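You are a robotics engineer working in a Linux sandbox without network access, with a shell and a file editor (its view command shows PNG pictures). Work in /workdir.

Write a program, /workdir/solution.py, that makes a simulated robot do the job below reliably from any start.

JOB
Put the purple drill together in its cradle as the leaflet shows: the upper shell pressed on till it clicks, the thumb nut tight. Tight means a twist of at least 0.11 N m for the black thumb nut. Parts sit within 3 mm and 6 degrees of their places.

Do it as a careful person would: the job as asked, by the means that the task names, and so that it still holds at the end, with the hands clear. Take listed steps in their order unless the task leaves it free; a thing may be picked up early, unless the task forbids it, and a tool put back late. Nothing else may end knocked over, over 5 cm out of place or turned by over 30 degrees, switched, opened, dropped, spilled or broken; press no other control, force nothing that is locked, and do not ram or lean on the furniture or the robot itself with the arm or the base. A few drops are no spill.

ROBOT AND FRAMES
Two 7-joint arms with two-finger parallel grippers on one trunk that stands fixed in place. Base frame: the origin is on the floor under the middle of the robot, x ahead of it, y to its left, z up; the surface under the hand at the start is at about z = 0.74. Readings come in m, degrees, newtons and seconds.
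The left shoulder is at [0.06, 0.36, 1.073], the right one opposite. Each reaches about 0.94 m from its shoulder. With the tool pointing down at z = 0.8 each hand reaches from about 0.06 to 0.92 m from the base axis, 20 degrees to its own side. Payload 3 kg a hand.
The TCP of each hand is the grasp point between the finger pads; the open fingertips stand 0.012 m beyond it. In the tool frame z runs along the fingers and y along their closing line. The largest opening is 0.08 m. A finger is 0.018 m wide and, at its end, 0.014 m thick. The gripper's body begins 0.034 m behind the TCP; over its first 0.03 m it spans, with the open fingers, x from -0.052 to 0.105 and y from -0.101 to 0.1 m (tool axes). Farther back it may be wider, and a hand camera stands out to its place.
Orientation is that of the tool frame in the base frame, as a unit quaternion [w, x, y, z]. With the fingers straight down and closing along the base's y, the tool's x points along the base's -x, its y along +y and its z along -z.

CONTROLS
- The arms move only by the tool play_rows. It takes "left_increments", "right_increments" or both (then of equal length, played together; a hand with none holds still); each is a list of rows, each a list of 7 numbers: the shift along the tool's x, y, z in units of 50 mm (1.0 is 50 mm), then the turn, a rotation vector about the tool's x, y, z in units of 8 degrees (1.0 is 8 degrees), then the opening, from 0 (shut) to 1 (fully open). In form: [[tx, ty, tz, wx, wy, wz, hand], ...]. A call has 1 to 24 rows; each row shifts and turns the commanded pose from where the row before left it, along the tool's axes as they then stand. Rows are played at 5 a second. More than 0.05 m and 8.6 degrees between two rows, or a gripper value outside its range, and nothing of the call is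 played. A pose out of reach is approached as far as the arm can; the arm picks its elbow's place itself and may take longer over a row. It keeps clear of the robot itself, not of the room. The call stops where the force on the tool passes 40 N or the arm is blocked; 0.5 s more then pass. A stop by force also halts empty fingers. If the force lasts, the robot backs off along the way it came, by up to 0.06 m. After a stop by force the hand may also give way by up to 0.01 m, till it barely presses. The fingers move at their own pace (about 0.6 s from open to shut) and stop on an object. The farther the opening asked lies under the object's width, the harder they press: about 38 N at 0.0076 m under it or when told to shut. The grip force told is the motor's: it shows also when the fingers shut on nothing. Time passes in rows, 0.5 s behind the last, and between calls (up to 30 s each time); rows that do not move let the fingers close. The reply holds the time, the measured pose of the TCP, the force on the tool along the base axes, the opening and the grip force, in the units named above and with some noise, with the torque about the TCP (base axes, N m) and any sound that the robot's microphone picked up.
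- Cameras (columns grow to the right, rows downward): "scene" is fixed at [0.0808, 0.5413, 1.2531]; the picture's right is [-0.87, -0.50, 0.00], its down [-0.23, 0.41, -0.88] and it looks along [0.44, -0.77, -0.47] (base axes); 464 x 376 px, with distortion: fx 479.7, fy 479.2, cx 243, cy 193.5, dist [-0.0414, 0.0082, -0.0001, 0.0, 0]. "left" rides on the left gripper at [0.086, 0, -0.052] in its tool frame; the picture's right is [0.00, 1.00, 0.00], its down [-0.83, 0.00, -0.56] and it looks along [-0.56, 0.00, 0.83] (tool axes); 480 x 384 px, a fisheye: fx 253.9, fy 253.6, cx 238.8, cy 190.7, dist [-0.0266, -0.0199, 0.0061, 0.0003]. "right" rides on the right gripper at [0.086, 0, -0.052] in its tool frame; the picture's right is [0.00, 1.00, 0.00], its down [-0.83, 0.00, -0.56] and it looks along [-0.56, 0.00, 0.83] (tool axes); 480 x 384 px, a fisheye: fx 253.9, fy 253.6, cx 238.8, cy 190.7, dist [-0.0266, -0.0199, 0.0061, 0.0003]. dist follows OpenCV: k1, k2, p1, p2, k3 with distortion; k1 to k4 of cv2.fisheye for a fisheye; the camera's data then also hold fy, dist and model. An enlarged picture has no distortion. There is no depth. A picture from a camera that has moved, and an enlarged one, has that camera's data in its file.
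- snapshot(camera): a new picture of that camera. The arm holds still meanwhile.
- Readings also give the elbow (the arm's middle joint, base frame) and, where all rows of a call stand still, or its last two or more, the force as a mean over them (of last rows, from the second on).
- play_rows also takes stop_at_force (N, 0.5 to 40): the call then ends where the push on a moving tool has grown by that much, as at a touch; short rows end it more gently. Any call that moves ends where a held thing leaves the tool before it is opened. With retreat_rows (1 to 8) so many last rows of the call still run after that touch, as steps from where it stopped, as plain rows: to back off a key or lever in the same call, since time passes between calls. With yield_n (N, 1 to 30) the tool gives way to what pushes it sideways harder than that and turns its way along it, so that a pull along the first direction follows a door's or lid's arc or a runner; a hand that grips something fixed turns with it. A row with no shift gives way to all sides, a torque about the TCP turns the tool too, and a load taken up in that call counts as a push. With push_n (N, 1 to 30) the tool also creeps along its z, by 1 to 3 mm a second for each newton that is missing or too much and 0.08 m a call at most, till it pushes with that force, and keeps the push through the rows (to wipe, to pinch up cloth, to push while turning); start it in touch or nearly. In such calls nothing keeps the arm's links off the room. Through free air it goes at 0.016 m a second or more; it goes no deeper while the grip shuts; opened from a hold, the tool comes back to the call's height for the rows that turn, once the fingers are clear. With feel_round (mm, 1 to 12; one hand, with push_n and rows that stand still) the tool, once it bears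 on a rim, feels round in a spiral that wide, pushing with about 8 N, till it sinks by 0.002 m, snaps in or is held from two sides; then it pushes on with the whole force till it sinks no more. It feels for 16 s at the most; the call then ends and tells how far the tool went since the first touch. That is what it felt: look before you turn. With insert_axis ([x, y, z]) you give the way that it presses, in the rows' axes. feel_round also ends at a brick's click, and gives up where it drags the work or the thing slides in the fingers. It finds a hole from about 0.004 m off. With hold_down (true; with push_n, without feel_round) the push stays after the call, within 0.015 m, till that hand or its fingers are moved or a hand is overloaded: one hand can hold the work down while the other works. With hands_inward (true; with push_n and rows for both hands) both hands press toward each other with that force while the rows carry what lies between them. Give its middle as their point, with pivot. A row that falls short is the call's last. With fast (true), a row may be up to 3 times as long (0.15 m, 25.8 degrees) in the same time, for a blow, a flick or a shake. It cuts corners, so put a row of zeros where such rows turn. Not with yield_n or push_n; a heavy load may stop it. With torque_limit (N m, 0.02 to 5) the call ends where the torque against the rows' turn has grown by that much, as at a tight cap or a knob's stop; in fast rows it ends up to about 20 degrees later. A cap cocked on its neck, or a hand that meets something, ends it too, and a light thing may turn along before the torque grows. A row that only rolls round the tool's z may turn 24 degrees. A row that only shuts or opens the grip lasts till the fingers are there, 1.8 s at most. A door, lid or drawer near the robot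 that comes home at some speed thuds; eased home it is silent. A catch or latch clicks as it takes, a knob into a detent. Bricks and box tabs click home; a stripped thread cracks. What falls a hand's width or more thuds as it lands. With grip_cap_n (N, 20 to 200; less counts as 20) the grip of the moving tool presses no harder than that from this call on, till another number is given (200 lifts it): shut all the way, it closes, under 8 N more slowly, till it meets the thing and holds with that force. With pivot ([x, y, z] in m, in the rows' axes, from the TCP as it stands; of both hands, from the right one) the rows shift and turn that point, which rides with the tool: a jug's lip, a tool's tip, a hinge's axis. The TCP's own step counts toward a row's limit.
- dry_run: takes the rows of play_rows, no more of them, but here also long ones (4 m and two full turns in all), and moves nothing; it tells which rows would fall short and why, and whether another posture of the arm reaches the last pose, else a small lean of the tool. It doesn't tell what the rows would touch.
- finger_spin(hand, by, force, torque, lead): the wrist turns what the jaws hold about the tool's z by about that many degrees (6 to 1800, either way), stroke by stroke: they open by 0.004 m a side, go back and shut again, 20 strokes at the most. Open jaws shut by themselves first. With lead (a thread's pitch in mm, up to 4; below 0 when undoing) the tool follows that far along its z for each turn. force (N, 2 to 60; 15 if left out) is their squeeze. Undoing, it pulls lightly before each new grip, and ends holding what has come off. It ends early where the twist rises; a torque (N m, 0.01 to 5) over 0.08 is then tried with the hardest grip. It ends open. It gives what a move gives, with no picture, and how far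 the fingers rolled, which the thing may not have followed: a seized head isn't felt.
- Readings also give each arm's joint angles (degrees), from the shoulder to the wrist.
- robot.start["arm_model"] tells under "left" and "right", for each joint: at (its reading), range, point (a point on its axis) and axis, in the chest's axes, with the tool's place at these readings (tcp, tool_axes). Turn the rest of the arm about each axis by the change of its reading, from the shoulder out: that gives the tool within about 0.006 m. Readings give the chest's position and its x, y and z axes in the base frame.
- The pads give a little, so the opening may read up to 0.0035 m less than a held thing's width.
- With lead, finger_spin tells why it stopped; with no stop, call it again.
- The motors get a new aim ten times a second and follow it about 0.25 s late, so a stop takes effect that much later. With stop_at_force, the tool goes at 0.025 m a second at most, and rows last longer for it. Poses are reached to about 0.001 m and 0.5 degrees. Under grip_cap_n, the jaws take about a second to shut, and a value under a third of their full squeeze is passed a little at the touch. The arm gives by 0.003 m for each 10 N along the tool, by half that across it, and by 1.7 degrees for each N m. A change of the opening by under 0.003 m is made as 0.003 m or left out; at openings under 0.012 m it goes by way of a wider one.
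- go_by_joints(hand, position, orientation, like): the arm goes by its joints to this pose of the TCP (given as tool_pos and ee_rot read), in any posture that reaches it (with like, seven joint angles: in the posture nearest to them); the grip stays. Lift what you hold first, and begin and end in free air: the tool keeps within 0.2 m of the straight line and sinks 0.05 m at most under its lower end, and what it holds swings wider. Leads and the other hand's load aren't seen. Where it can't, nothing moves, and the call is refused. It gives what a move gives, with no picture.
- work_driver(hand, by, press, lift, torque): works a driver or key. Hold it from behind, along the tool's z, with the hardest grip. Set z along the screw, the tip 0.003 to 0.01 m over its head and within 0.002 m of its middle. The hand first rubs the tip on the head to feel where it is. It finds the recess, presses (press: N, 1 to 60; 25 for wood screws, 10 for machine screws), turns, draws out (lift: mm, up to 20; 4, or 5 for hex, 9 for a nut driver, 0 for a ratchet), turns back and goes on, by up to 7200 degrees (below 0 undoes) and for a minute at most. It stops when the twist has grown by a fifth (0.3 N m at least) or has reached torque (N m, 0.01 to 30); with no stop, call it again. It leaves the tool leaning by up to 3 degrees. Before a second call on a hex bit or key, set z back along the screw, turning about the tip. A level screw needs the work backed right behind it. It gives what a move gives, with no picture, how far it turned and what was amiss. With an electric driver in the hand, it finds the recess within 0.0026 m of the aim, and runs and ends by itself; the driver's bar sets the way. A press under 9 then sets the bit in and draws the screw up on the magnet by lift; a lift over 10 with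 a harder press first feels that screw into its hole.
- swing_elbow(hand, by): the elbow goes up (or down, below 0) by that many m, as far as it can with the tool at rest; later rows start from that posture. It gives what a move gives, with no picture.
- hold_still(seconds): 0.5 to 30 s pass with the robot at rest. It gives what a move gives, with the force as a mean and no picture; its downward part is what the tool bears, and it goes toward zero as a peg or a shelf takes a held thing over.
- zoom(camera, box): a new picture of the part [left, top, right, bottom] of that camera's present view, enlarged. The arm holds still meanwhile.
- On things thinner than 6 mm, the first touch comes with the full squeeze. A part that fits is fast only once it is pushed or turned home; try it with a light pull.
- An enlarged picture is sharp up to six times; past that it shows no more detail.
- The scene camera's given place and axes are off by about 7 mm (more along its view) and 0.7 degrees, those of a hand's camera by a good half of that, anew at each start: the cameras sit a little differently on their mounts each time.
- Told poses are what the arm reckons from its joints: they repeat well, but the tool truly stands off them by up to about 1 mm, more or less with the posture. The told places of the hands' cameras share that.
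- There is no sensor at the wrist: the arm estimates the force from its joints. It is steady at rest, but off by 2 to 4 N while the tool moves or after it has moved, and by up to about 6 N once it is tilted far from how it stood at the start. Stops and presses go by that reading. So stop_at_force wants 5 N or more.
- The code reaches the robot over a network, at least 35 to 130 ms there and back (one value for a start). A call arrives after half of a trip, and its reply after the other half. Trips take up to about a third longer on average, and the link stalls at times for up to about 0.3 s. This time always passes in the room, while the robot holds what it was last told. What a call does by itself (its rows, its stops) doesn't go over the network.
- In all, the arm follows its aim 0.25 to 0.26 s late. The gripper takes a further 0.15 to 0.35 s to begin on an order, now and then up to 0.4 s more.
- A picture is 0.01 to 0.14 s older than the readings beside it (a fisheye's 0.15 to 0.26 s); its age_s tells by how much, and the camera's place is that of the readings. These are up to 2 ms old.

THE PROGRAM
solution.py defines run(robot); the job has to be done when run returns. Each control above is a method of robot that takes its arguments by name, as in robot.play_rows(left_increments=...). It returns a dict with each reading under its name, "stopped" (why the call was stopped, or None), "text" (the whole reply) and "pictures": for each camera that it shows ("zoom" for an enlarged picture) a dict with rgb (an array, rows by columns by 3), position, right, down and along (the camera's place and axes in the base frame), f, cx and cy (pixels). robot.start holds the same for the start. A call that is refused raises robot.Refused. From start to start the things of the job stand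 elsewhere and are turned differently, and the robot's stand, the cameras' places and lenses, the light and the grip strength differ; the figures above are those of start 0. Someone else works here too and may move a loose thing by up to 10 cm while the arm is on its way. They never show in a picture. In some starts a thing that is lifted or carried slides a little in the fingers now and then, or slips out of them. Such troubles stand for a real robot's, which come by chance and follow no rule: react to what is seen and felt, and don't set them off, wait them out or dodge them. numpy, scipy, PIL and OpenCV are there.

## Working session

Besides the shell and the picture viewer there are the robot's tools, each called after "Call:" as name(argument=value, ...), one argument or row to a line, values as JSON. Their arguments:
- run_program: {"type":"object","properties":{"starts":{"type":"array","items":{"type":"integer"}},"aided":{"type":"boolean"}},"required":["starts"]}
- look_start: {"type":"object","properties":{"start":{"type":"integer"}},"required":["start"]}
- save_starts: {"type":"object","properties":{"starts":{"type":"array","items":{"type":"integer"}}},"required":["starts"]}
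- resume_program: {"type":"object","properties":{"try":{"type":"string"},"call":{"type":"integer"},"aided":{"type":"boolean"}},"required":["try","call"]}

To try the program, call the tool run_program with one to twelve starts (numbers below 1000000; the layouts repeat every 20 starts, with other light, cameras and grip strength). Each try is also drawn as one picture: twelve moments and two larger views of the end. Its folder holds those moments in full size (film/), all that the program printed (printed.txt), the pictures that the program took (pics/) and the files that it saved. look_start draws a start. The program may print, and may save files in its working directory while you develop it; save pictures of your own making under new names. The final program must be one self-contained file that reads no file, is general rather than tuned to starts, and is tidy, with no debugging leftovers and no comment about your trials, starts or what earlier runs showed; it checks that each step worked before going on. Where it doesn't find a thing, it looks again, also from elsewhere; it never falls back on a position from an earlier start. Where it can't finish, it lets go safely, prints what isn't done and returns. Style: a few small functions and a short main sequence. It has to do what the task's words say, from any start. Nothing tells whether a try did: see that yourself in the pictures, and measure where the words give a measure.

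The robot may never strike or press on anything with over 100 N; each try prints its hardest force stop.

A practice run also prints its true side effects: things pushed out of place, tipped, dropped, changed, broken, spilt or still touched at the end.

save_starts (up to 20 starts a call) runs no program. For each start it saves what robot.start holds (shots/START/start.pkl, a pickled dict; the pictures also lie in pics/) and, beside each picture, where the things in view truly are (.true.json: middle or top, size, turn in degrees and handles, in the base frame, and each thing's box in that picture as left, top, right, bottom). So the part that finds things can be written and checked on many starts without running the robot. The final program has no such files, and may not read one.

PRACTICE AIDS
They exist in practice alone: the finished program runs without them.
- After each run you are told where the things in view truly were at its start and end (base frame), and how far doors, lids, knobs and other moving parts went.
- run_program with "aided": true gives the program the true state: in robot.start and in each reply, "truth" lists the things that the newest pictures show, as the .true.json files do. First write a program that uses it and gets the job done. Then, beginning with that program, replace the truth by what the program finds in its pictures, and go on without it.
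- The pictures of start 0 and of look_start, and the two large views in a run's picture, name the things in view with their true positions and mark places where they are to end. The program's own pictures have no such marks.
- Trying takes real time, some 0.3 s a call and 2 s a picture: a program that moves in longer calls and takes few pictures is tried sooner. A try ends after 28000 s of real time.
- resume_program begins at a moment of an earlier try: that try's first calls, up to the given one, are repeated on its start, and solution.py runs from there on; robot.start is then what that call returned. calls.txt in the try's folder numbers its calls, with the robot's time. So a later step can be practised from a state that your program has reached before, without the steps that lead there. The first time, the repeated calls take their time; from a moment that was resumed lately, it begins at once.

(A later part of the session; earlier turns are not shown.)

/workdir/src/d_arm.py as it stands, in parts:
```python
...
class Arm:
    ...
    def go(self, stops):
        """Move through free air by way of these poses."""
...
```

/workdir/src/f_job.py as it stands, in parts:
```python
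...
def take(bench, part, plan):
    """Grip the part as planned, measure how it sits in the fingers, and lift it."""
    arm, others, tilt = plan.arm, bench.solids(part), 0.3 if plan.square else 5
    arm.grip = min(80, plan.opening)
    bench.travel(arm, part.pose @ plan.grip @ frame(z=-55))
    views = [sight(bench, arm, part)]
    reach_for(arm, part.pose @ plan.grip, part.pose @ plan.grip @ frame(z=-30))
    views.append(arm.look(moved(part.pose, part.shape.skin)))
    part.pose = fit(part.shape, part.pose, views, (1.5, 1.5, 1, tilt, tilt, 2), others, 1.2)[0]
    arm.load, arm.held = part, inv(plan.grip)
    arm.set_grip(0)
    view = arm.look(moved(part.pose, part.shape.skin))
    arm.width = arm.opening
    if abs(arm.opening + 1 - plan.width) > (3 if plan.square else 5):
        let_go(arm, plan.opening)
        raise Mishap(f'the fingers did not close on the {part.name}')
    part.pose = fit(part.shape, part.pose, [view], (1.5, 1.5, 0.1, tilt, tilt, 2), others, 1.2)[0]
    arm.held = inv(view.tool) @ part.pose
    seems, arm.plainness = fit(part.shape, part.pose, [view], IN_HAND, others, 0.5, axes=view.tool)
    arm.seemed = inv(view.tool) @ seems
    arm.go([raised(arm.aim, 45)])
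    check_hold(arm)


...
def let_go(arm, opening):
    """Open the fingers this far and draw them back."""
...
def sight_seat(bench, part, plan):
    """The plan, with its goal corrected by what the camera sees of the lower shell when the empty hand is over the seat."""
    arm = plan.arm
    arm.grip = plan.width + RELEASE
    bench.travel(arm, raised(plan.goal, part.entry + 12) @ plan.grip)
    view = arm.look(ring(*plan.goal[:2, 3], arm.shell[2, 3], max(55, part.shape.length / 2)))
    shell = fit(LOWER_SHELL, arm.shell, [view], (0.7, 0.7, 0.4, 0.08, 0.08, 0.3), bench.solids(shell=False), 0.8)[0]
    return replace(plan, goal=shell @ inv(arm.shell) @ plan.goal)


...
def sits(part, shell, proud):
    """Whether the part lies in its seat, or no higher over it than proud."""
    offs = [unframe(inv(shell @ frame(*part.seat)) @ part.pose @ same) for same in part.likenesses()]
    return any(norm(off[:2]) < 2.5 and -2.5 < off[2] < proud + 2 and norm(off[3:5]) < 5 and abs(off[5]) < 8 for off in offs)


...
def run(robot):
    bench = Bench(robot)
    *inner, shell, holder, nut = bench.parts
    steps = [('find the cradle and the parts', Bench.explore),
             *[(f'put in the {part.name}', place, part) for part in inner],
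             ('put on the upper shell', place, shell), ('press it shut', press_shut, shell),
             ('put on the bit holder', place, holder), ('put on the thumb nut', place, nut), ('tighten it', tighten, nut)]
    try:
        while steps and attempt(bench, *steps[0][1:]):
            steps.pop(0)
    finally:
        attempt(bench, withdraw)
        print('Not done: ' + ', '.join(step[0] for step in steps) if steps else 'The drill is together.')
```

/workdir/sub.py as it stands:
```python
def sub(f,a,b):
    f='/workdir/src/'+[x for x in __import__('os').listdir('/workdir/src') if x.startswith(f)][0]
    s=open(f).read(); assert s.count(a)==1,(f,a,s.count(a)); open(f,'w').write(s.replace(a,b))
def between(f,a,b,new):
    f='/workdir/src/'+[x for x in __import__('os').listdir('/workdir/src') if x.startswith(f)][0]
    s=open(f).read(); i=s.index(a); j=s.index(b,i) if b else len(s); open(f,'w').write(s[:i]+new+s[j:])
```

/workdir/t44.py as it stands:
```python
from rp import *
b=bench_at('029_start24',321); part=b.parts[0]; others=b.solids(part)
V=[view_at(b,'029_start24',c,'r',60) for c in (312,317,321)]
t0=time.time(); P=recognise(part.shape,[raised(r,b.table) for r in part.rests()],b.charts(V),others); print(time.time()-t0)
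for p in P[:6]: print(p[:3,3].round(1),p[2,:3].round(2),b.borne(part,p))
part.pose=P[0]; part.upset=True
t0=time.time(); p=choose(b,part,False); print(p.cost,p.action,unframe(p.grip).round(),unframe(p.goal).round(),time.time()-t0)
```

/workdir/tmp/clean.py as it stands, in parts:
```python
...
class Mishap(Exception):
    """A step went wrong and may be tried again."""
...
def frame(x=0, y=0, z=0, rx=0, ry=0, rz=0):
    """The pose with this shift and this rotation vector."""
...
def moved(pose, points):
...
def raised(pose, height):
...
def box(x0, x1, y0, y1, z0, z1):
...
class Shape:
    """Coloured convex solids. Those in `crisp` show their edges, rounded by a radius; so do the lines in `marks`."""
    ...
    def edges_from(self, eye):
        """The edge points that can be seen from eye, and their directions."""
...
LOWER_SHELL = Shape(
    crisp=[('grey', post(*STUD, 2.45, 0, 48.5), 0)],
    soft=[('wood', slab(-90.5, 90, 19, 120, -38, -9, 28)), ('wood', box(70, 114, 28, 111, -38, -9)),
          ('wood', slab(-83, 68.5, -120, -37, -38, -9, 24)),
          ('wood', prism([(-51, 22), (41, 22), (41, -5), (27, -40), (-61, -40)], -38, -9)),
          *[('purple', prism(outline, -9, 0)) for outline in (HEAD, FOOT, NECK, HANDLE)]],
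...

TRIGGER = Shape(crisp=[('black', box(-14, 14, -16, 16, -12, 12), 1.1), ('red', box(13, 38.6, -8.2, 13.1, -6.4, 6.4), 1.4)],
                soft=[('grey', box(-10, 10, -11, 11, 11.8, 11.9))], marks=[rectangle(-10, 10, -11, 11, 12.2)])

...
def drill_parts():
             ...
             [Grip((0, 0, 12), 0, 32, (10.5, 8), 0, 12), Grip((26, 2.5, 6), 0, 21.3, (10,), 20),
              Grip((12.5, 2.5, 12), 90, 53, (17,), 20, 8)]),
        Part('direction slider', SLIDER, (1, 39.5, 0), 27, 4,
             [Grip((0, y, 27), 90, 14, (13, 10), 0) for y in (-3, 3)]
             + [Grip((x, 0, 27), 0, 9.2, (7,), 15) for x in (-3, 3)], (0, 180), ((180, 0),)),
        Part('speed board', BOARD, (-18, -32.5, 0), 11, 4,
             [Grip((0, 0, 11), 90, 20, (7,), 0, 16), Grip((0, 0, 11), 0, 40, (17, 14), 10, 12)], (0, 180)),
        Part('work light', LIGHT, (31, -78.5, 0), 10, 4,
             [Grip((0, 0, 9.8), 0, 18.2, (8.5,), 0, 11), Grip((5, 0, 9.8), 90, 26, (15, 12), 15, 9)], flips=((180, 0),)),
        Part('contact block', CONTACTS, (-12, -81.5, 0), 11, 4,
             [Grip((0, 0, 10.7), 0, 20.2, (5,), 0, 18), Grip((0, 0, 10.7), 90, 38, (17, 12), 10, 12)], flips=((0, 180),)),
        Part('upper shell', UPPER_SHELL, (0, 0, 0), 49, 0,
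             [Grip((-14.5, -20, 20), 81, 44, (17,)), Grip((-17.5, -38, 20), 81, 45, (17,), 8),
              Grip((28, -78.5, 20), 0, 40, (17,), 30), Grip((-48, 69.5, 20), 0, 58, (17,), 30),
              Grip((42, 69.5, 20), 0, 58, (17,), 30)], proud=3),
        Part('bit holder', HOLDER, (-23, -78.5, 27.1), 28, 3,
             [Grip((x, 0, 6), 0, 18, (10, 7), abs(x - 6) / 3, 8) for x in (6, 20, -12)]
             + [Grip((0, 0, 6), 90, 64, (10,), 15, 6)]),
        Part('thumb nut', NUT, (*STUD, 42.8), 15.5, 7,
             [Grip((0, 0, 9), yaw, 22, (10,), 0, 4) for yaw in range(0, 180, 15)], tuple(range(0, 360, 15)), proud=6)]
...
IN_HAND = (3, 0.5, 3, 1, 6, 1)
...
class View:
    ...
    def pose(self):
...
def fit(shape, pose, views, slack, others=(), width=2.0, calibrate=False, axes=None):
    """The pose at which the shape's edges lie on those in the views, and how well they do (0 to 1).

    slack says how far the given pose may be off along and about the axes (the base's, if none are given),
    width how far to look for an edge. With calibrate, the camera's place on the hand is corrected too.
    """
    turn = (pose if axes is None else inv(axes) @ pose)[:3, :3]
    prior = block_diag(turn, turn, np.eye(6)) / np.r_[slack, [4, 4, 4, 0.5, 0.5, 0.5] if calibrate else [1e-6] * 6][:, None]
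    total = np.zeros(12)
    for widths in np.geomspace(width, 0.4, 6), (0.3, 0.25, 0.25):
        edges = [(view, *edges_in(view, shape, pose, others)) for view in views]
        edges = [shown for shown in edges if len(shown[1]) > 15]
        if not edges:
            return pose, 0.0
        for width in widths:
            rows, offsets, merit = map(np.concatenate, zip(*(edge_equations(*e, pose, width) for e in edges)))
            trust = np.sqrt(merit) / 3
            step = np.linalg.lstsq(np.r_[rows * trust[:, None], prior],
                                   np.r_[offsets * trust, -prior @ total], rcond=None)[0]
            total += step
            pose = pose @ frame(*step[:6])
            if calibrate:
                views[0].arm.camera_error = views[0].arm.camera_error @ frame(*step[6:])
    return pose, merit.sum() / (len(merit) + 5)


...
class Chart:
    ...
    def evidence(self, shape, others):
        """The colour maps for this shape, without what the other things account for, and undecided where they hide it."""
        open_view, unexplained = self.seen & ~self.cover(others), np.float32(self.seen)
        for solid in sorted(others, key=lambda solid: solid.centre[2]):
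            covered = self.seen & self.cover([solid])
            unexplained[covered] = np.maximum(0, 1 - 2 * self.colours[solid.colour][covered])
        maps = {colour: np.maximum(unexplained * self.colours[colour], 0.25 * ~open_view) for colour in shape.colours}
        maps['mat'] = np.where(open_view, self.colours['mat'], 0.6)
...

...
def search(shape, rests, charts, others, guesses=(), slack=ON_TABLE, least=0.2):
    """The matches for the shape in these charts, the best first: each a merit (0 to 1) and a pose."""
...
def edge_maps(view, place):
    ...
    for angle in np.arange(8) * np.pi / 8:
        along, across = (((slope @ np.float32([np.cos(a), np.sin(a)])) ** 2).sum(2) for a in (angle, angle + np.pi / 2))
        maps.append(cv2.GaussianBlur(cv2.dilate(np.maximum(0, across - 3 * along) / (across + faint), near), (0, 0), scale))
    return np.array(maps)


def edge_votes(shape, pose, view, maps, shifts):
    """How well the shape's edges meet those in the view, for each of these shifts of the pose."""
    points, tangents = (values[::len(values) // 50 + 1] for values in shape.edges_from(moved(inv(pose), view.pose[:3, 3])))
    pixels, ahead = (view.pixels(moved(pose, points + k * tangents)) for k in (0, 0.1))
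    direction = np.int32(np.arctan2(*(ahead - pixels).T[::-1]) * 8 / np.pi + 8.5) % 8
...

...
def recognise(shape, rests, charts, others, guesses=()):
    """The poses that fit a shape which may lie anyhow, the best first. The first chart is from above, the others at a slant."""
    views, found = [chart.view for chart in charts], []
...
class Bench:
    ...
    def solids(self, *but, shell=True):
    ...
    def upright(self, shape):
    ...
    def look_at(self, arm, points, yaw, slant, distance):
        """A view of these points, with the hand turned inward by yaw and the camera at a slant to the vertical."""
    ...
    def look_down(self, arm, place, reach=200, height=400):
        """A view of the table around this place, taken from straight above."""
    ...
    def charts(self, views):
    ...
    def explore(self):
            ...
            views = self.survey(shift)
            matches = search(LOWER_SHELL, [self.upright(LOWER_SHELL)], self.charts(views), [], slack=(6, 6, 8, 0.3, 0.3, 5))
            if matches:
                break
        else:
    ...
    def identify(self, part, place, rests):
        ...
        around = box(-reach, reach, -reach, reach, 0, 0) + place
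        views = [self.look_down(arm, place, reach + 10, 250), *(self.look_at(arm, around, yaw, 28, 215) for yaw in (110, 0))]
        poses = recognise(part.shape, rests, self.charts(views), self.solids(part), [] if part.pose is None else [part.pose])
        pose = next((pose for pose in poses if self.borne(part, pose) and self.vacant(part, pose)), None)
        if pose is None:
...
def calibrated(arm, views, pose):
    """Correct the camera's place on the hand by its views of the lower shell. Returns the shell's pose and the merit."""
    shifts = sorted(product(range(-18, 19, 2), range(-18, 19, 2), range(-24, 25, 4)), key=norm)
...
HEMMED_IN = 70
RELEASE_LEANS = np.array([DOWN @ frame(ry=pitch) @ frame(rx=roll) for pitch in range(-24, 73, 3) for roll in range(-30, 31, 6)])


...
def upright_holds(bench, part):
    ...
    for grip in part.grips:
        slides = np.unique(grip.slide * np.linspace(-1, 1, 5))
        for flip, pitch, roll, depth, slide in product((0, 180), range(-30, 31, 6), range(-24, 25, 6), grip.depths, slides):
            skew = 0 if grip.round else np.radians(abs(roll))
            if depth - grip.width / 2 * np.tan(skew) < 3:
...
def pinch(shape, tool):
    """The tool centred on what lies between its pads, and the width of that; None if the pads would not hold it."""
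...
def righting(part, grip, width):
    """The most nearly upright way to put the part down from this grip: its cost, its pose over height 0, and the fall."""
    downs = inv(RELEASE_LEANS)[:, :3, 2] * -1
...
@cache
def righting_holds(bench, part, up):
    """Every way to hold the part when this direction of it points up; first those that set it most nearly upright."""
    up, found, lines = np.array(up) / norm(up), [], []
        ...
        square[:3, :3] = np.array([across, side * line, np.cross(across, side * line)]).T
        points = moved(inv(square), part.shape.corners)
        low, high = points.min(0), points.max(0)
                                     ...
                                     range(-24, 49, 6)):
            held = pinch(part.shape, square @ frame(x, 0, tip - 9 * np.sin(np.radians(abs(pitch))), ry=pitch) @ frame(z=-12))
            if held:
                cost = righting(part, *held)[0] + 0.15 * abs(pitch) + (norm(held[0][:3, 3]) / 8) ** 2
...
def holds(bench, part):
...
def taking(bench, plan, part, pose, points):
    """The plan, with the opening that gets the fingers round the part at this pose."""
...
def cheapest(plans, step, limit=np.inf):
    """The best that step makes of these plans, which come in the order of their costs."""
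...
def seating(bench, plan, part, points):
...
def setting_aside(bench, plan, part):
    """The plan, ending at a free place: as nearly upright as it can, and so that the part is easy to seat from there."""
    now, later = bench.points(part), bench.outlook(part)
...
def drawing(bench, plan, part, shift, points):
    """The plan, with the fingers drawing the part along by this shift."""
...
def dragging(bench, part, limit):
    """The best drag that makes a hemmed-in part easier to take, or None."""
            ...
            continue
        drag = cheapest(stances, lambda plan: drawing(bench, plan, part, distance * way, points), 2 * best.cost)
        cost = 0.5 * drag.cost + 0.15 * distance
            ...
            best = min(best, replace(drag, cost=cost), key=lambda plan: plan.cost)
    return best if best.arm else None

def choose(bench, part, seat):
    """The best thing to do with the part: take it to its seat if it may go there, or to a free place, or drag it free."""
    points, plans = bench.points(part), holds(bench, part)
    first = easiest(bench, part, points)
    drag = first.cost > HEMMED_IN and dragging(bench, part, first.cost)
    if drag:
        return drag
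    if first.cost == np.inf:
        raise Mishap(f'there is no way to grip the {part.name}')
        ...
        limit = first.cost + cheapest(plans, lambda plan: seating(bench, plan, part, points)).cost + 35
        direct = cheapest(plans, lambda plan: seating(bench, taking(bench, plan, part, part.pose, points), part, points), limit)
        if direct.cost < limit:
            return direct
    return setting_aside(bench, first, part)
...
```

```bash
cd /workdir && python - <<'EOF'
from sub import *
between('f',"    arm.width = arm.opening\n    if abs(arm.opening + 1","    arm.go([raised(arm.aim, 45)])\n    check_hold","""    part.pose = fit(part.shape, part.pose, [view], (1.5, 1.5, 0.1, tilt, tilt, 2), others, 1.2)[0]
    seems, arm.plainness = fit(part.shape, part.pose, [view], IN_HAND, others, 0.5, axes=view.tool)
    if abs(arm.opening + 1 - plan.width) > (3 if plan.square else 5) or arm.plainness < 0.25:
        let_go(arm, plan.opening)
        raise Mishap(f'the fingers did not close on the {part.name}')
    arm.held, arm.seemed, arm.width = inv(view.tool) @ part.pose, inv(view.tool) @ seems, arm.opening
""")
sub('b',"""TRIGGER = Shape(crisp=[('black', box(-14, 14, -16, 16, -12, 12), 1.1), ('red', box""","""TRIGGER = Shape(crisp=[('black', box(-14, 14, -16, 16, -12, 12), 1.1),
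                       ('red', box""")
sub('b',"(15, 12), 15, 9)], flips=","(15, 12), 15, 9)],\n             flips=")
sub('b',"(17, 12), 10, 12)], flips=","(17, 12), 10, 12)],\n             flips=")
sub('c',"""    prior = block_diag(turn, turn, np.eye(6)) / np.r_[slack, [4, 4, 4, 0.5, 0.5, 0.5] if calibrate else [1e-6] * 6][:, None]
""","""    camera_slack = (4, 4, 4, 0.5, 0.5, 0.5) if calibrate else (1e-6,) * 6
    prior = block_diag(turn, turn, np.eye(6)) / np.r_[slack, camera_slack][:, None]
""")
sub('c',"The colour maps for this shape, without what the other things account for, and undecided where they hide it.","The colour maps for this shape, less what the other things account for, and undecided where they hide it.")
sub('c',"""        maps.append(cv2.GaussianBlur(cv2.dilate(np.maximum(0, across - 3 * along) / (across + faint), near), (0, 0), scale))
""","""        clear = np.maximum(0, across - 3 * along) / (across + faint)
        maps.append(cv2.GaussianBlur(cv2.dilate(clear, near), (0, 0), scale))
""")
sub('c',"""    points, tangents = (values[::len(values) // 50 + 1] for values in shape.edges_from(moved(inv(pose), view.pose[:3, 3])))
""","""    eye = moved(inv(pose), view.pose[:3, 3])
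    points, tangents = (values[::len(values) // 50 + 1] for values in shape.edges_from(eye))
""")
sub('c',"The poses that fit a shape which may lie anyhow, the best first. The first chart is from above, the others at a slant.","The poses that fit a shape which may lie anyhow, the best first. Only the first chart is from straight above.")
sub('e',"""            matches = search(LOWER_SHELL, [self.upright(LOWER_SHELL)], self.charts(views), [], slack=(6, 6, 8, 0.3, 0.3, 5))
""","""            matches = search(LOWER_SHELL, [self.upright(LOWER_SHELL)], self.charts(views), [],
                             slack=(6, 6, 8, 0.3, 0.3, 5))
""")
sub('e',"""        views = [self.look_down(arm, place, reach + 10, 250), *(self.look_at(arm, around, yaw, 28, 215) for yaw in (110, 0))]
        poses = recognise(part.shape, rests, self.charts(views), self.solids(part), [] if part.pose is None else [part.pose])
""","""        views = [self.look_down(arm, place, reach + 10, 250)]
        views += [self.look_at(arm, around, yaw, 28, 215) for yaw in (110, 0)]
        guesses = [] if part.pose is None else [part.pose]
        poses = recognise(part.shape, rests, self.charts(views), self.solids(part), guesses)
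""")
sub('e',"Correct the camera's place on the hand by its views of the lower shell. Returns the shell's pose and the merit.","Correct the camera's place on the hand by its views of the lower shell. Returns the shell's pose and merit.")
sub('e',"@ frame(rx=roll) for pitch in range(-24, 73, 3)","@ frame(rx=roll)\n                          for pitch in range(-24, 73, 3)")
sub('e',"""        slides = np.unique(grip.slide * np.linspace(-1, 1, 5))
        for flip, pitch, roll, depth, slide in product((0, 180), range(-30, 31, 6), range(-24, 25, 6), grip.depths, slides):
""","""        pitches, rolls, slides = range(-30, 31, 6), range(-24, 25, 6), np.unique(grip.slide * np.linspace(-1, 1, 5))
        for flip, pitch, roll, depth, slide in product((0, 180), pitches, rolls, grip.depths, slides):
""")
sub('e',"The most nearly upright way to put the part down from this grip: its cost, its pose over height 0, and the fall.","The most nearly upright way to put the part down from this grip: the cost, the pose over height 0, the fall.")
between('e','@cache\ndef righting_holds','        points = moved(inv(square)','''def closing_lines(up):
    """The directions of a part along which the fingers might close, when this direction of it points up."""
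    level, found = [axis for axis in np.eye(3) if abs(axis @ up) < 0.7], []
    rolled = [moved(frame(0, 0, 0, *axis * roll), np.cross(axis, up)) for axis in level for roll in (0, -22, 22)]
    for way in level + rolled:
        if abs(way @ up) < 0.45 and all(abs(way @ other) < 0.99 * norm(way) for other in found):
            found.append(way / norm(way))
    return [side * way for way in found for side in (1, -1)]


@cache
def righting_holds(bench, part, up):
    """Every way to hold the part when this direction of it points up; first those that set it most nearly upright."""
    up, found = np.array(up) / norm(up), []
    for way in closing_lines(up):
        square, across = np.eye(4), np.cross(up, way) / norm(np.cross(up, way))
        square[:3, :3] = np.array([across, way, np.cross(across, way)]).T
''')
sub('e',"""            held = pinch(part.shape, square @ frame(x, 0, tip - 9 * np.sin(np.radians(abs(pitch))), ry=pitch) @ frame(z=-12))
""","""            tool = square @ frame(x, 0, tip - 9 * np.sin(np.radians(abs(pitch))), ry=pitch) @ frame(z=-12)
            held = pinch(part.shape, tool)
""")
sub('e',"The plan, ending at a free place: as nearly upright as it can, and so that the part is easy to seat from there.","The plan, ending at a free place, with the part as nearly upright as can be and easy to seat from there.")
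sub('e',"The best thing to do with the part: take it to its seat if it may go there, or to a free place, or drag it free.","The best thing to do with the part: take it to its seat if it may go there, set it aside, or drag it free.")
sub('e',"""        direct = cheapest(plans, lambda plan: seating(bench, taking(bench, plan, part, part.pose, points), part, points), limit)
""","""        direct = cheapest(
            plans, lambda plan: seating(bench, taking(bench, plan, part, part.pose, points), part, points), limit)
""")
sub('e',"""    drag = first.cost > HEMMED_IN and dragging(bench, part, first.cost)
    if drag:
        return drag
""","""    freeing = first.cost > HEMMED_IN and dragging(bench, part, first.cost)
    if freeing:
        return freeing
""")
between('e',"        drag = cheapest(stances","    return best if best.arm","""        pull = cheapest(stances, lambda plan: drawing(bench, plan, part, distance * way, points), 2 * best.cost)
        cost = 0.5 * pull.cost + 0.15 * distance
        if cost < best.cost and pull.goal[0, 3] > 400:
            cost += cheapest(holds(bench, part)[::3], lambda plan: taking(bench, plan, part, pull.goal, later),
                             min(best.cost - cost, 70)).cost
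            best = min(best, replace(pull, cost=cost), key=lambda plan: plan.cost)
""")
sub('f',"The plan, with its goal corrected by what the camera sees of the lower shell when the empty hand is over the seat.","The plan, with its goal corrected by how the lower shell looks when the empty hand is over the seat.")
sub('f',"norm(off[3:5]) < 5 and abs(off[5]) < 8 for off in offs)","norm(off[3:5]) < 5 and abs(off[5]) < 8\n               for off in offs)")
sub('f',"""place, holder), ('put on the thumb nut'""","""place, holder),
             ('put on the thumb nut'""")
EOF
cat src/[a-f]_*.py | awk 'length>120 {print NR": "$0}'; sed -n '/^def take/,/^def check_hold/p' src/f_job.py; ./mk; OMP_NUM_THREADS=1 python t44.py
```

```text
def take(bench, part, plan):
    """Grip the part as planned, measure how it sits in the fingers, and lift it."""
    arm, others, tilt = plan.arm, bench.solids(part), 0.3 if plan.square else 5
    arm.grip = min(80, plan.opening)
    bench.travel(arm, part.pose @ plan.grip @ frame(z=-55))
    views = [sight(bench, arm, part)]
    reach_for(arm, part.pose @ plan.grip, part.pose @ plan.grip @ frame(z=-30))
    views.append(arm.look(moved(part.pose, part.shape.skin)))
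    part.pose = fit(part.shape, part.pose, views, (1.5, 1.5, 1, tilt, tilt, 2), others, 1.2)[0]
    arm.load, arm.held = part, inv(plan.grip)
    arm.set_grip(0)
    view = arm.look(moved(part.pose, part.shape.skin))
    part.pose = fit(part.shape, part.pose, [view], (1.5, 1.5, 0.1, tilt, tilt, 2), others, 1.2)[0]
    seems, arm.plainness = fit(part.shape, part.pose, [view], IN_HAND, others, 0.5, axes=view.tool)
    if abs(arm.opening + 1 - plan.width) > (3 if plan.square else 5) or arm.plainness < 0.25:
        let_go(arm, plan.opening)
        raise Mishap(f'the fingers did not close on the {part.name}')
    arm.held, arm.seemed, arm.width = inv(view.tool) @ part.pose, inv(view.tool) @ seems, arm.opening
    arm.go([raised(arm.aim, 45)])
    check_hold(arm)


def check_hold(arm):
21.931132078170776
[793.1 -75.2 777. ] [-0.36 -0.67 -0.65] True
[793.1 -75.2 777. ] [-0.36 -0.82 -0.44] True
[793.1 -75.2 777. ] [-0.36  0.21 -0.91] True
[793.1 -75.2 777. ] [-0.36 -0.15 -0.92] True
[793.3 -75.1 777. ] [-0.37 -0.29 -0.88] True
[793.  -75.5 776.5] [-0.35  0.18  0.92] True
20.878449680672887 set down [ 30.  -6.  -6. -46.  14.  -6.] [ 500. -320.  766.  -75.  153.  -22.] 2.1436171531677246
```

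```bash
cd /workdir && ls && wc -l src/*.py && cat mk sm
```

```text
base.py
dev.py
ex1.py
fm.py
lg
lg2
lg3
m1.py
m2.py
m3.py
m4.py
m5.py
m6.py
mk
mkdata.py
mont.py
off.py
opt.py
orb.py
pic.py
pics
rp.py
runs
shots
sm
solution.py
src
src_bak1
src_bak2
src_bak3
src_bak4
src_bak5
src_bak6
src_bak7
start0
sub.py
t1.py
t10.py
t11.py
t12.py
t13.py
t14.py
t15.py
t16.py
t17.py
t18.py
t19.py
t2.py
t20.py
t21.py
t22.py
t23.py
t24.py
t25.py
t26.py
t27.py
t28.py
t29.py
t3.py
t30.py
t31.py
t32.py
t33.py
t34.py
t35.py
t36.py
t37.py
t38.py
t39.py
t4.py
t40.py
t41.py
t42.py
t43.py
t44.py
t45.py
t46.py
t47.py
t48.py
t49.py
t5.py
t6.py
t7.py
t8.py
t9.py
tmp
  214 src/a_geometry.py
  162 src/b_models.py
  353 src/c_vision.py
  179 src/d_arm.py
  524 src/e_bench.py
  301 src/f_job.py
  132 src/z_dev.py
 1865 total
#!/bin/bash
cd /workdir; cat src/[a-f]_*.py src/z_dev.py $1 > solution.py; python -c "import ast;ast.parse(open('solution.py').read())"
#!/usr/bin/env python
import sys,glob,re
for d in sorted(glob.glob(f'/workdir/runs/{sys.argv[1]}*'),key=lambda d:int(d.split('start')[1])):
    try: L=open(d+'/log.txt').read().split('\n')
    except OSError: print(d,'no log'); continue
    out=[]; n=0
    for l in L:
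        s=l.strip(); m=re.match(r'#(\d+)',s)
        if m: n=m.group(1)
        if s.startswith('!!'):
            t=f'#{n} '+re.sub(r'!! Mishap |stopped in row \d+ \(\w+ hand\): |; the commanded.*','',s)[:90]
            if not out or out[-1]!=t: out.append(t)
        elif s.startswith(('LOST','FLIP','Traceback','END','NOTE','not here')) or 'Error' in s: out.append(s[:120])
        elif s.startswith('FOUND'): out.append(re.sub(r'\[.*?\] ','',s,count=1)[:110])
        elif ' SLID ' in s: out.append(s.split(' [0.')[0].split(' op ')[0] if False else re.sub(r' \[[0-9., ]*\] op.*','',s))
        elif 'NOTSIT' in s: out.append(s[:110])
        elif s.startswith('plan') and (int(s.split()[3].replace('inf','999'))>60 or ' drag ' in s): out.append(f'#{n} '+s.split('goal')[0])
        elif re.search(r"stop_at_force': (7|9|11)} STOP: the force",s): out.append(f'#{n} touch')
    print('==',d.split('/')[-1],' | '.join(out))
```

```bash
cd /workdir && cat src/a_geometry.py src/b_models.py
```

```text
"""Put the purple drill together in its cradle.

Lengths are in mm and angles in degrees. A pose is a 4 x 4 matrix in the base frame.
Every part has a small 3-D model. It is found by its colours, measured by fitting the
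model's edges to enlarged hand-camera pictures, and measured again in the fingers.
"""
from dataclasses import dataclass, replace
from functools import cache
from itertools import product

import cv2
import numpy as np
from numpy.linalg import inv, norm
from scipy.linalg import block_diag
from scipy.ndimage import maximum_filter
from scipy.optimize import least_squares
from scipy.spatial import ConvexHull, KDTree
from scipy.spatial.transform import Rotation


class Mishap(Exception):
    """A step went wrong and may be tried again."""


# ---------------------------------------------------------------- geometry

def frame(x=0, y=0, z=0, rx=0, ry=0, rz=0):
    """The pose with this shift and this rotation vector."""
    pose = np.eye(4)
    pose[:3, :3] = cv2.Rodrigues(np.radians([rx, ry, rz], dtype=float))[0]
    pose[:3, 3] = x, y, z
    return pose


def unframe(pose):
    return np.r_[pose[:3, 3], Rotation.from_matrix(pose[:3, :3]).as_rotvec(degrees=True)]


def moved(pose, points):
    return points @ pose[:3, :3].T + pose[:3, 3]


def raised(pose, height):
    return frame(z=height) @ pose


def apart(a, b):
    """Distance and angle between two poses."""
    step = unframe(inv(a) @ b)
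    return norm(step[:3]), norm(step[3:])


def tilt_of(pose):
    return np.degrees(np.arccos(np.clip(pose[2, 2], -1, 1)))


def box(x0, x1, y0, y1, z0, z1):
    return np.array(list(product((x0, x1), (y0, y1), (z0, z1))), float)


def ring(x, y, z, radius, start=0, end=360):
    a = np.radians(np.linspace(start, end, round((end - start) / 9) + 1))
    return np.c_[x + radius * np.cos(a), y + radius * np.sin(a), np.full(len(a), z)]


def rod(x0, x1, radius, end_radius=None):
    """A cylinder or cone along x."""
    return np.vstack([ring(0, 0, x0, radius), ring(0, 0, x1, end_radius or radius)])[:, [2, 0, 1]]


def post(x, y, radius, z0, z1):
    return np.vstack([ring(x, y, z0, radius), ring(x, y, z1, radius)])


def prism(corners, z0, z1):
    return np.array([(x, y, z) for x, y in corners for z in (z0, z1)], float)


def slab(x0, x1, y0, y1, z0, z1, radius):
    """A box with round upright corners."""
    return np.vstack([post(x, y, radius, z0, z1)
                      for x in (x0 + radius, x1 - radius) for y in (y0 + radius, y1 - radius)])


def line(z, *corners):
    return np.array([(x, y, z) for x, y in corners], float)


def rectangle(x0, x1, y0, y1, z):
    return line(z, (x0, y0), (x1, y0), (x1, y1), (x0, y1), (x0, y0))


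def skin(solid, step=3):
    """Points all over the surface of a convex solid."""
    points = []
    for a, b, c in solid[ConvexHull(solid).simplices]:
        n = int(max(norm(a - b), norm(b - c), norm(c - a)) / step) + 1
        i, j = np.triu_indices(n + 1)
        points.append(a + np.outer(j / n, b - a) + np.outer(i / n, c - b))
    points = np.vstack(points)
    return points[np.unique(np.round(points / (0.5 * step)), axis=0, return_index=True)[1]]


class Solid:
    """A coloured convex body: its corners, its faces (outward normal and offset) and a ball around it."""

    def __init__(self, colour, corners, faces=None):
        self.colour, self.corners = colour, corners
        self.faces = np.unique(ConvexHull(corners).equations.round(5), axis=0) if faces is None else faces
        self.centre = corners.mean(0)
        self.radius = norm(corners - self.centre, axis=1).max()

    def at(self, pose):
        return Solid(self.colour, moved(pose, self.corners), self.faces @ inv(pose))

    def contains(self, points):
        return (points @ self.faces[:, :3].T + self.faces[:, 3]).max(1) < 0


def hidden(points, eye, solids):
    """Which points lie behind one of these solids, seen from eye."""
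    covered = np.zeros(len(points), bool)
    rays = (points - eye) / norm(points - eye, axis=1, keepdims=True)
    for solid in solids:
        way = solid.centre - eye
        near = np.flatnonzero(way @ way - (rays @ way) ** 2 < solid.radius ** 2)
        normals, offsets = solid.faces[:, :3], solid.faces[:, 3] + 0.05
        here, there = points[near] @ normals.T + offsets, normals @ eye + offsets
        cut = here / (here - there + 1e-12)
        enter = np.where((here > 0) & (there < 0), cut, 0).max(1)
        leave = np.where((here < 0) & (there > 0), cut, 1).min(1)
        covered[near] |= (enter < leave) & ~((here > 0) & (there > 0)).any(1)
    return covered


def hull_edges(solid):
    """Each edge of a convex solid with the normals of the two faces that meet there."""
    hull = ConvexHull(solid)
    normals = hull.equations[:, :3]
    for face, k in product(range(len(normals)), range(3)):
        other = hull.neighbors[face, k]
        if other > face and normals[face] @ normals[other] < 0.9999:
            yield *solid[np.delete(hull.simplices[face], k)], normals[face], normals[other]


class Shape:
    """Coloured convex solids. Those in `crisp` show their edges, rounded by a radius; so do the lines in `marks`."""

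    def __init__(self, crisp=(), soft=(), marks=()):
        self.solids = [Solid(*solid[:2]) for solid in (*soft, *crisp)]
        self.colours = sorted({solid.colour for solid in self.solids})
        self.corners = np.vstack([solid.corners for solid in self.solids])
        self.length = np.ptp(self.corners, axis=0).max()
        self.skin = np.vstack([skin(solid.corners) for solid in self.solids])
        edges = [(*edge, edge[2] @ edge[3] < 0.9, radius) for _, solid, radius in crisp for edge in hull_edges(solid)]
        for mark in marks:
            facing = np.array([0, 0, np.copysign(1, mark[0, 2])])
            edges += [(a, b, facing, facing, True, 0) for a, b in zip(mark, mark[1:])]
        samples = []
        for a, b, *rest in edges:
            length = norm(b - a)
            margin, n = (max(1, rest[-1]) / length if length > 6 else 0), max(1, int(length / 1.2))
            samples += [(a + (b - a) * (margin + (1 - 2 * margin) * (i + 0.5) / n), (b - a) / length, *rest)
                        for i in range(n)]
        self.points, self.tangents, self.one, self.other, self.sharp, self.radii = map(np.array, zip(*samples))

    def edges_from(self, eye):
        """The edge points that can be seen from eye, and their directions."""
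        one, other = (((eye - self.points) * normal).sum(1) > 0 for normal in (self.one, self.other))
        shown = np.flatnonzero((one != other) | (one & self.sharp))
        shown = shown[~hidden(self.points[shown], eye, self.solids)]
        points, tangents, out = self.points[shown], self.tangents[shown], (self.one + self.other)[shown]
        across = np.cross(tangents, points - eye)
        bulge = np.where((one != other)[shown, None], across * (across * out).sum(1, keepdims=True), out)
        inward = 2 * out / (out ** 2).sum(1, keepdims=True)
        return points + self.radii[shown, None] * (bulge / norm(bulge, axis=1, keepdims=True) - inward), tangents

    def at(self, pose):
        return [solid.at(pose) for solid in self.solids]

    def bottom(self, pose):
        return moved(pose, self.corners)[:, 2].min()


def extents(pose, boxes):
    """The least and the greatest x, y, z of each box (x0, x1, y0, y1, z0, z1 about pose)."""
    middle = moved(pose, (boxes[:, 1::2] + boxes[:, ::2]) / 2)
    half = (boxes[:, 1::2] - boxes[:, ::2]) / 2 @ np.abs(pose[:3, :3]).T
    return middle - half, middle + half


def within(points, low, high):
    return points.take(np.flatnonzero(cv2.inRange(points[None], low, high)), axis=0) if len(points) else points


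def clearance(pose, boxes, points, most=12.5):
    """The least distance from the boxes about pose to the points; below 0 inside."""
    lows, highs = extents(pose, boxes)
    points = within(points, lows.min(0) - most, highs.max(0) + most)
    for limits, low, high in zip(boxes, lows, highs):
        near = (within(points, low - most, high + most) - pose[:3, 3]) @ pose[:3, :3]
        if len(near):
            outside = np.maximum(limits[::2] - near, near - limits[1::2])
            most = min(most, (norm(np.maximum(outside, 0), axis=1) + np.minimum(outside.max(1), 0)).min())
        if most < 0:
            break
    return most


def thinned(points, cell=(2, 2, 7)):
    """The highest of these points in each little cell."""
    points = points[np.argsort(-points[:, 2])]
    return points[np.unique(np.floor(points / cell) @ [1e8, 1e4, 1], return_index=True)[1]]


# ---------------------------------------------------------------- the drill
# The lower shell's frame lies in its top face, x toward the chuck and y toward the head.

SHELL_HEIGHT = 39
STUD = (-46, -78.5)
HEAD = slab(-69, 69, 40.5, 98.5, 0, 1, 6)[:, :2]
FOOT = slab(-62, 47, -98.5, -58.5, 0, 1, 6)[:, :2]
NECK = [(-30, 41), (20, 41), (20, 3), (9, -11), (-30, 18)]
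HANDLE = [(-30, 18), (10, -5), (2.5, -59), (-44, -59)]

LOWER_SHELL = Shape(
    crisp=[('grey', post(*STUD, 2.45, 0, 48.5), 0)],
    soft=[('wood', slab(-90.5, 90, 19, 120, -38, -9, 28)), ('wood', box(70, 114, 28, 111, -38, -9)),
          ('wood', slab(-83, 68.5, -120, -37, -38, -9, 24)),
          ('wood', prism([(-51, 22), (41, 22), (41, -5), (27, -40), (-61, -40)], -38, -9)),
          *[('purple', prism(outline, -9, 0)) for outline in (HEAD, FOOT, NECK, HANDLE)]],
    marks=[line(0, (4.6, 63), (4.6, 50.9), (-60.6, 50.9), (-60.6, 88.1), (4.6, 88.1), (4.6, 76)),
           line(0, (7.9, 63), (7.9, 46.9), (61.6, 46.9), (61.6, 57)),
           line(0, (7.9, 76), (7.9, 92.1), (61.6, 92.1), (61.6, 82)),
           rectangle(-11.6, 13.6, 34.4, 44.6, 0), rectangle(-29.6, -6.4, -53.1, -11.9, 0),
           line(0, (9.6, 31.1), (-19.6, 31.1), (-19.6, -2.1), (9.6, -2.1), (9.6, 6)),
           line(0, (-26, -92.1), (-31.6, -92.1), (-31.6, -70.9), (7.6, -70.9), (7.6, -92.1), (2, -92.1)),
           line(0, (39.6, -68.9), (22.4, -68.9), (22.4, -88.1), (39.6, -88.1)),
           line(0, (-54, 98.5), (62, 98.5)), line(0, (-69, 56), (-69, 84)),
           line(0, (69, 46), (69, 57)), line(0, (69, 82), (69, 92)),
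           line(0, (30, 40.5), (62, 40.5)), line(0, (-54, 40.5), (-38, 40.5)),
           line(0, (12, -58.5), (40, -58.5)), line(0, (-62, -92), (-62, -65)),
           line(0, (-54, -98.5), (-27, -98.5)), line(0, (3, -98.5), (40, -98.5)),
           line(0, (47, -72), (47, -64)), line(0, (47, -93), (47, -85))])

GEARBOX = Shape(crisp=[
    ('grey', box(-68.5, -62.5, -22, -5.4, -22, 22), 0.5), ('grey', box(-68.5, -62.5, 5.4, 22, -22, 22), 0.5),
    ('grey', box(-62.5, -56.5, -22, 22, -22, 22), 0.5), ('grey', rod(-56.5, -16.2, 22), 0.6),
    ('grey', rod(-30.4, -26.3, 22.2), 0), ('grey', rod(-16.2, -6.4, 11), 0), ('black', rod(-6.4, 15.7, 21.3), 0),
    ('black', rod(19.6, 51.6, 19.2), 0), ('grey', np.vstack([rod(51.6, 60, 19, 17.4), rod(60, 68.6, 17.4, 11.5)]), 0)])

MOTOR = Shape(crisp=[
    ('black', rod(-35.8, -31.2, 16.1), 0.5), ('steel', rod(-31.2, 24, 18), 0.9), ('steel', rod(-15, 11.1, 18.3), 0),
    ('black', box(24, 28, -18, 18, -18, 18), 1), ('yellow', rod(28, 35.1, 3.9), 0)],
    marks=[rectangle(-27.9, -20.9, -4, 4, 18.1)])

TRIGGER = Shape(crisp=[('black', box(-14, 14, -16, 16, -12, 12), 1.1),
                       ('red', box(13, 38.6, -8.2, 13.1, -6.4, 6.4), 1.4)],
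                soft=[('grey', box(-10, 10, -11, 11, 11.8, 11.9))], marks=[rectangle(-10, 10, -11, 11, 12.2)])

SLIDER_BARS = [('red', box(-7, 7, -4.45, 4.45, -27, 27), 1.9), ('red', box(-12, 12, -4.5, 4.5, -5, 5), 1.1)]
STAND_BLOCK = ('wood', slab(-25, 25, -20, 20, -29, -5, 4), 0)
SLIDER, STAND, SLIDER_IN_STAND = Shape(SLIDER_BARS), Shape([STAND_BLOCK]), Shape([STAND_BLOCK, *SLIDER_BARS])

BOARD = Shape(crisp=[('green', box(-11, 11, -20, 20, -11, 3), 0.7),
                     *[('grey', box(-10, 10, 4.5 * k - 1, 4.5 * k + 1, 2.8, 11), 0) for k in range(-4, 5)]])

LIGHT = Shape(crisp=[('grey', box(-8, 8, -9, 9, -10, 10), 0.8), ('yellow', box(7, 18, -5, 5, -4.8, 4.8), 1.7)])

CONTACTS = Shape(crisp=[('blue', box(-19, 19, -10, 10, -11, 11), 1),
                        *[('yellow', box(x - 0.9, x + 0.9, -25, -10, -5, 5), 0) for x in (-10, 10)]])

INLAY = np.vstack([ring(-8.5, -4.5, 21.1, 8.5, -16, 164), ring(-20.5, -46.5, 21.1, 8.5, 164, 344)])
UPPER_SHELL = Shape(
    crisp=[('purple', post(-27, -78.5, 2.5, 21, 28.3), 0)],
    soft=[*[('purple', np.vstack([prism(outline, 0, top - 8),
                                  prism(0.86 * (outline - np.mean(outline, 0)) + np.mean(outline, 0), top - 1, top)]))
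            for outline, top in ((HEAD, 26.6), (FOOT, 20.8), (np.array(NECK), 20.8), (np.array(HANDLE), 20.8))],
          ('black', box(0, 50, 64.5, 78.5, 26, 27)), ('black', prism(INLAY[:, :2], 20, 21))],
    marks=[rectangle(0, 50, 64.45, 78.55, 27.15), ring(*STUD, 21.05, 3.36), np.vstack([INLAY, INLAY[:1]]),
           np.array([(-6.65, 34.35, 23.7), (8.65, 34.35, 23.7), (8.65, 44.65, 26.75), (-6.65, 44.65, 26.75),
                     (-6.65, 34.35, 23.7)]),
           *[rectangle(x, x + 2.5, y - 4, y + 4, 27) for x in range(-49, -24, 6) for y in (61.5, 77.5)]])

HOLDER = Shape(crisp=[('orange', slab(-32, 32, -9, 9, -6, 6, 5), 0)],
               marks=[*(ring(x, 0, z, 3.2) for x in (-23, -4) for z in (-6, 6)),
                      line(7.5, (26, -0.55), (19.4, -1.9), (4, -1.9), (4, 1.9), (19.4, 1.9), (26, 0.55))])

NUT = Shape(crisp=[('black', post(0, 0, 10.95, -3.6, 9), 0), ('black', post(0, 0, 5.5, -9, -3.6), 0)],
            marks=[ring(0, 0, 9, 3.65), ring(0, 0, -9, 3.65)])


@dataclass
class Grip:
    """The fingers close along the part's y, turned by yaw, and reach past point by one of the depths.

    If need be they may stand to the side by up to slide. On a round grip they may roll about point.
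    """
    point: tuple
    yaw: float
    width: float
    depths: tuple
    cost: float = 0
    slide: float = 0
    round: bool = False


@dataclass(eq=False)
class Part:
    """A part, its seat in the lower shell's frame, and where it is now.

    It goes into its seat from the height entry, and may be let go up to drop above it.
    Till it is pressed or screwed home, it stands proud by so much.
    It looks the same after each of its turns about z, and after each of its flips about x and y.
    While it is upset, it may lie anyhow and its pose is only a guess.
    """
    name: str
    shape: Shape
    seat: tuple
    entry: float
    drop: float
    grips: list
    turns: tuple = (0,)
    flips: tuple = ()
    proud: float = 0
    pose: np.ndarray = None
    upset: bool = False
    seated: bool = False
    tried_grips: tuple = ()

    def likenesses(self):
        return [frame(0, 0, 0, *flip) @ frame(rz=turn) for flip in ((0, 0), *self.flips) for turn in self.turns]

    def rests(self):
        """The different ways in which the part can lie on a level of height 0, the upright one first."""
        found = []
        for rx, ry in (0, 0), (180, 0), (90, 0), (-90, 0), (0, 90), (0, -90):
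            rest = frame(rx=rx, ry=ry)
            known = any((rest @ same)[2, :3] @ other[2, :3] > 0.9 for same in self.likenesses() for other in found)
            if not known and np.ptp(moved(rest, self.shape.corners)[:, 2]) < 75:
                found.append(raised(rest, -self.shape.bottom(rest)))
        return found


def drill_parts():
    """The parts in the leaflet's order."""
    return [
        Part('gearbox', GEARBOX, (77, 69.5, 0), 22, 14,
             [Grip((4.5, 0, 0), 0, 43, (6, 4), 0, round=True), Grip((31, 0, 0), 0, 38, (6, 4), 12, round=True),
              Grip((-42, 0, 0), 0, 44, (6, 4), 16, round=True)], flips=((180, 0),)),
        Part('motor', MOTOR, (-24, 69.5, 0), 26, 17,
             [Grip((-2, 0, 0), 0, 36.2, (5.5, 4), 0, 14, round=True), Grip((-0.4, 0, 10), 90, 71, (18,), 30)],
             flips=((90, 0), (180, 0), (-90, 0))),
        Part('trigger switch', TRIGGER, (-5, 14.5, 0), 12, 5,
             [Grip((0, 0, 12), 0, 32, (10.5, 8), 0, 12), Grip((26, 2.5, 6), 0, 21.3, (10,), 20),
              Grip((12.5, 2.5, 12), 90, 53, (17,), 20, 8)]),
        Part('direction slider', SLIDER, (1, 39.5, 0), 27, 4,
             [Grip((0, y, 27), 90, 14, (13, 10), 0) for y in (-3, 3)]
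             + [Grip((x, 0, 27), 0, 9.2, (7,), 15) for x in (-3, 3)], (0, 180), ((180, 0),)),
        Part('speed board', BOARD, (-18, -32.5, 0), 11, 4,
             [Grip((0, 0, 11), 90, 20, (7,), 0, 16), Grip((0, 0, 11), 0, 40, (17, 14), 10, 12)], (0, 180)),
        Part('work light', LIGHT, (31, -78.5, 0), 10, 4,
             [Grip((0, 0, 9.8), 0, 18.2, (8.5,), 0, 11), Grip((5, 0, 9.8), 90, 26, (15, 12), 15, 9)],
             flips=((180, 0),)),
        Part('contact block', CONTACTS, (-12, -81.5, 0), 11, 4,
             [Grip((0, 0, 10.7), 0, 20.2, (5,), 0, 18), Grip((0, 0, 10.7), 90, 38, (17, 12), 10, 12)],
             flips=((0, 180),)),
        Part('upper shell', UPPER_SHELL, (0, 0, 0), 49, 0,
             [Grip((-14.5, -20, 20), 81, 44, (17,)), Grip((-17.5, -38, 20), 81, 45, (17,), 8),
              Grip((28, -78.5, 20), 0, 40, (17,), 30), Grip((-48, 69.5, 20), 0, 58, (17,), 30),
              Grip((42, 69.5, 20), 0, 58, (17,), 30)], proud=3),
        Part('bit holder', HOLDER, (-23, -78.5, 27.1), 28, 3,
             [Grip((x, 0, 6), 0, 18, (10, 7), abs(x - 6) / 3, 8) for x in (6, 20, -12)]
             + [Grip((0, 0, 6), 90, 64, (10,), 15, 6)]),
        Part('thumb nut', NUT, (*STUD, 42.8), 15.5, 7,
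             [Grip((0, 0, 9), yaw, 22, (10,), 0, 4) for yaw in range(0, 180, 15)], tuple(range(0, 360, 15)), proud=6)]
```

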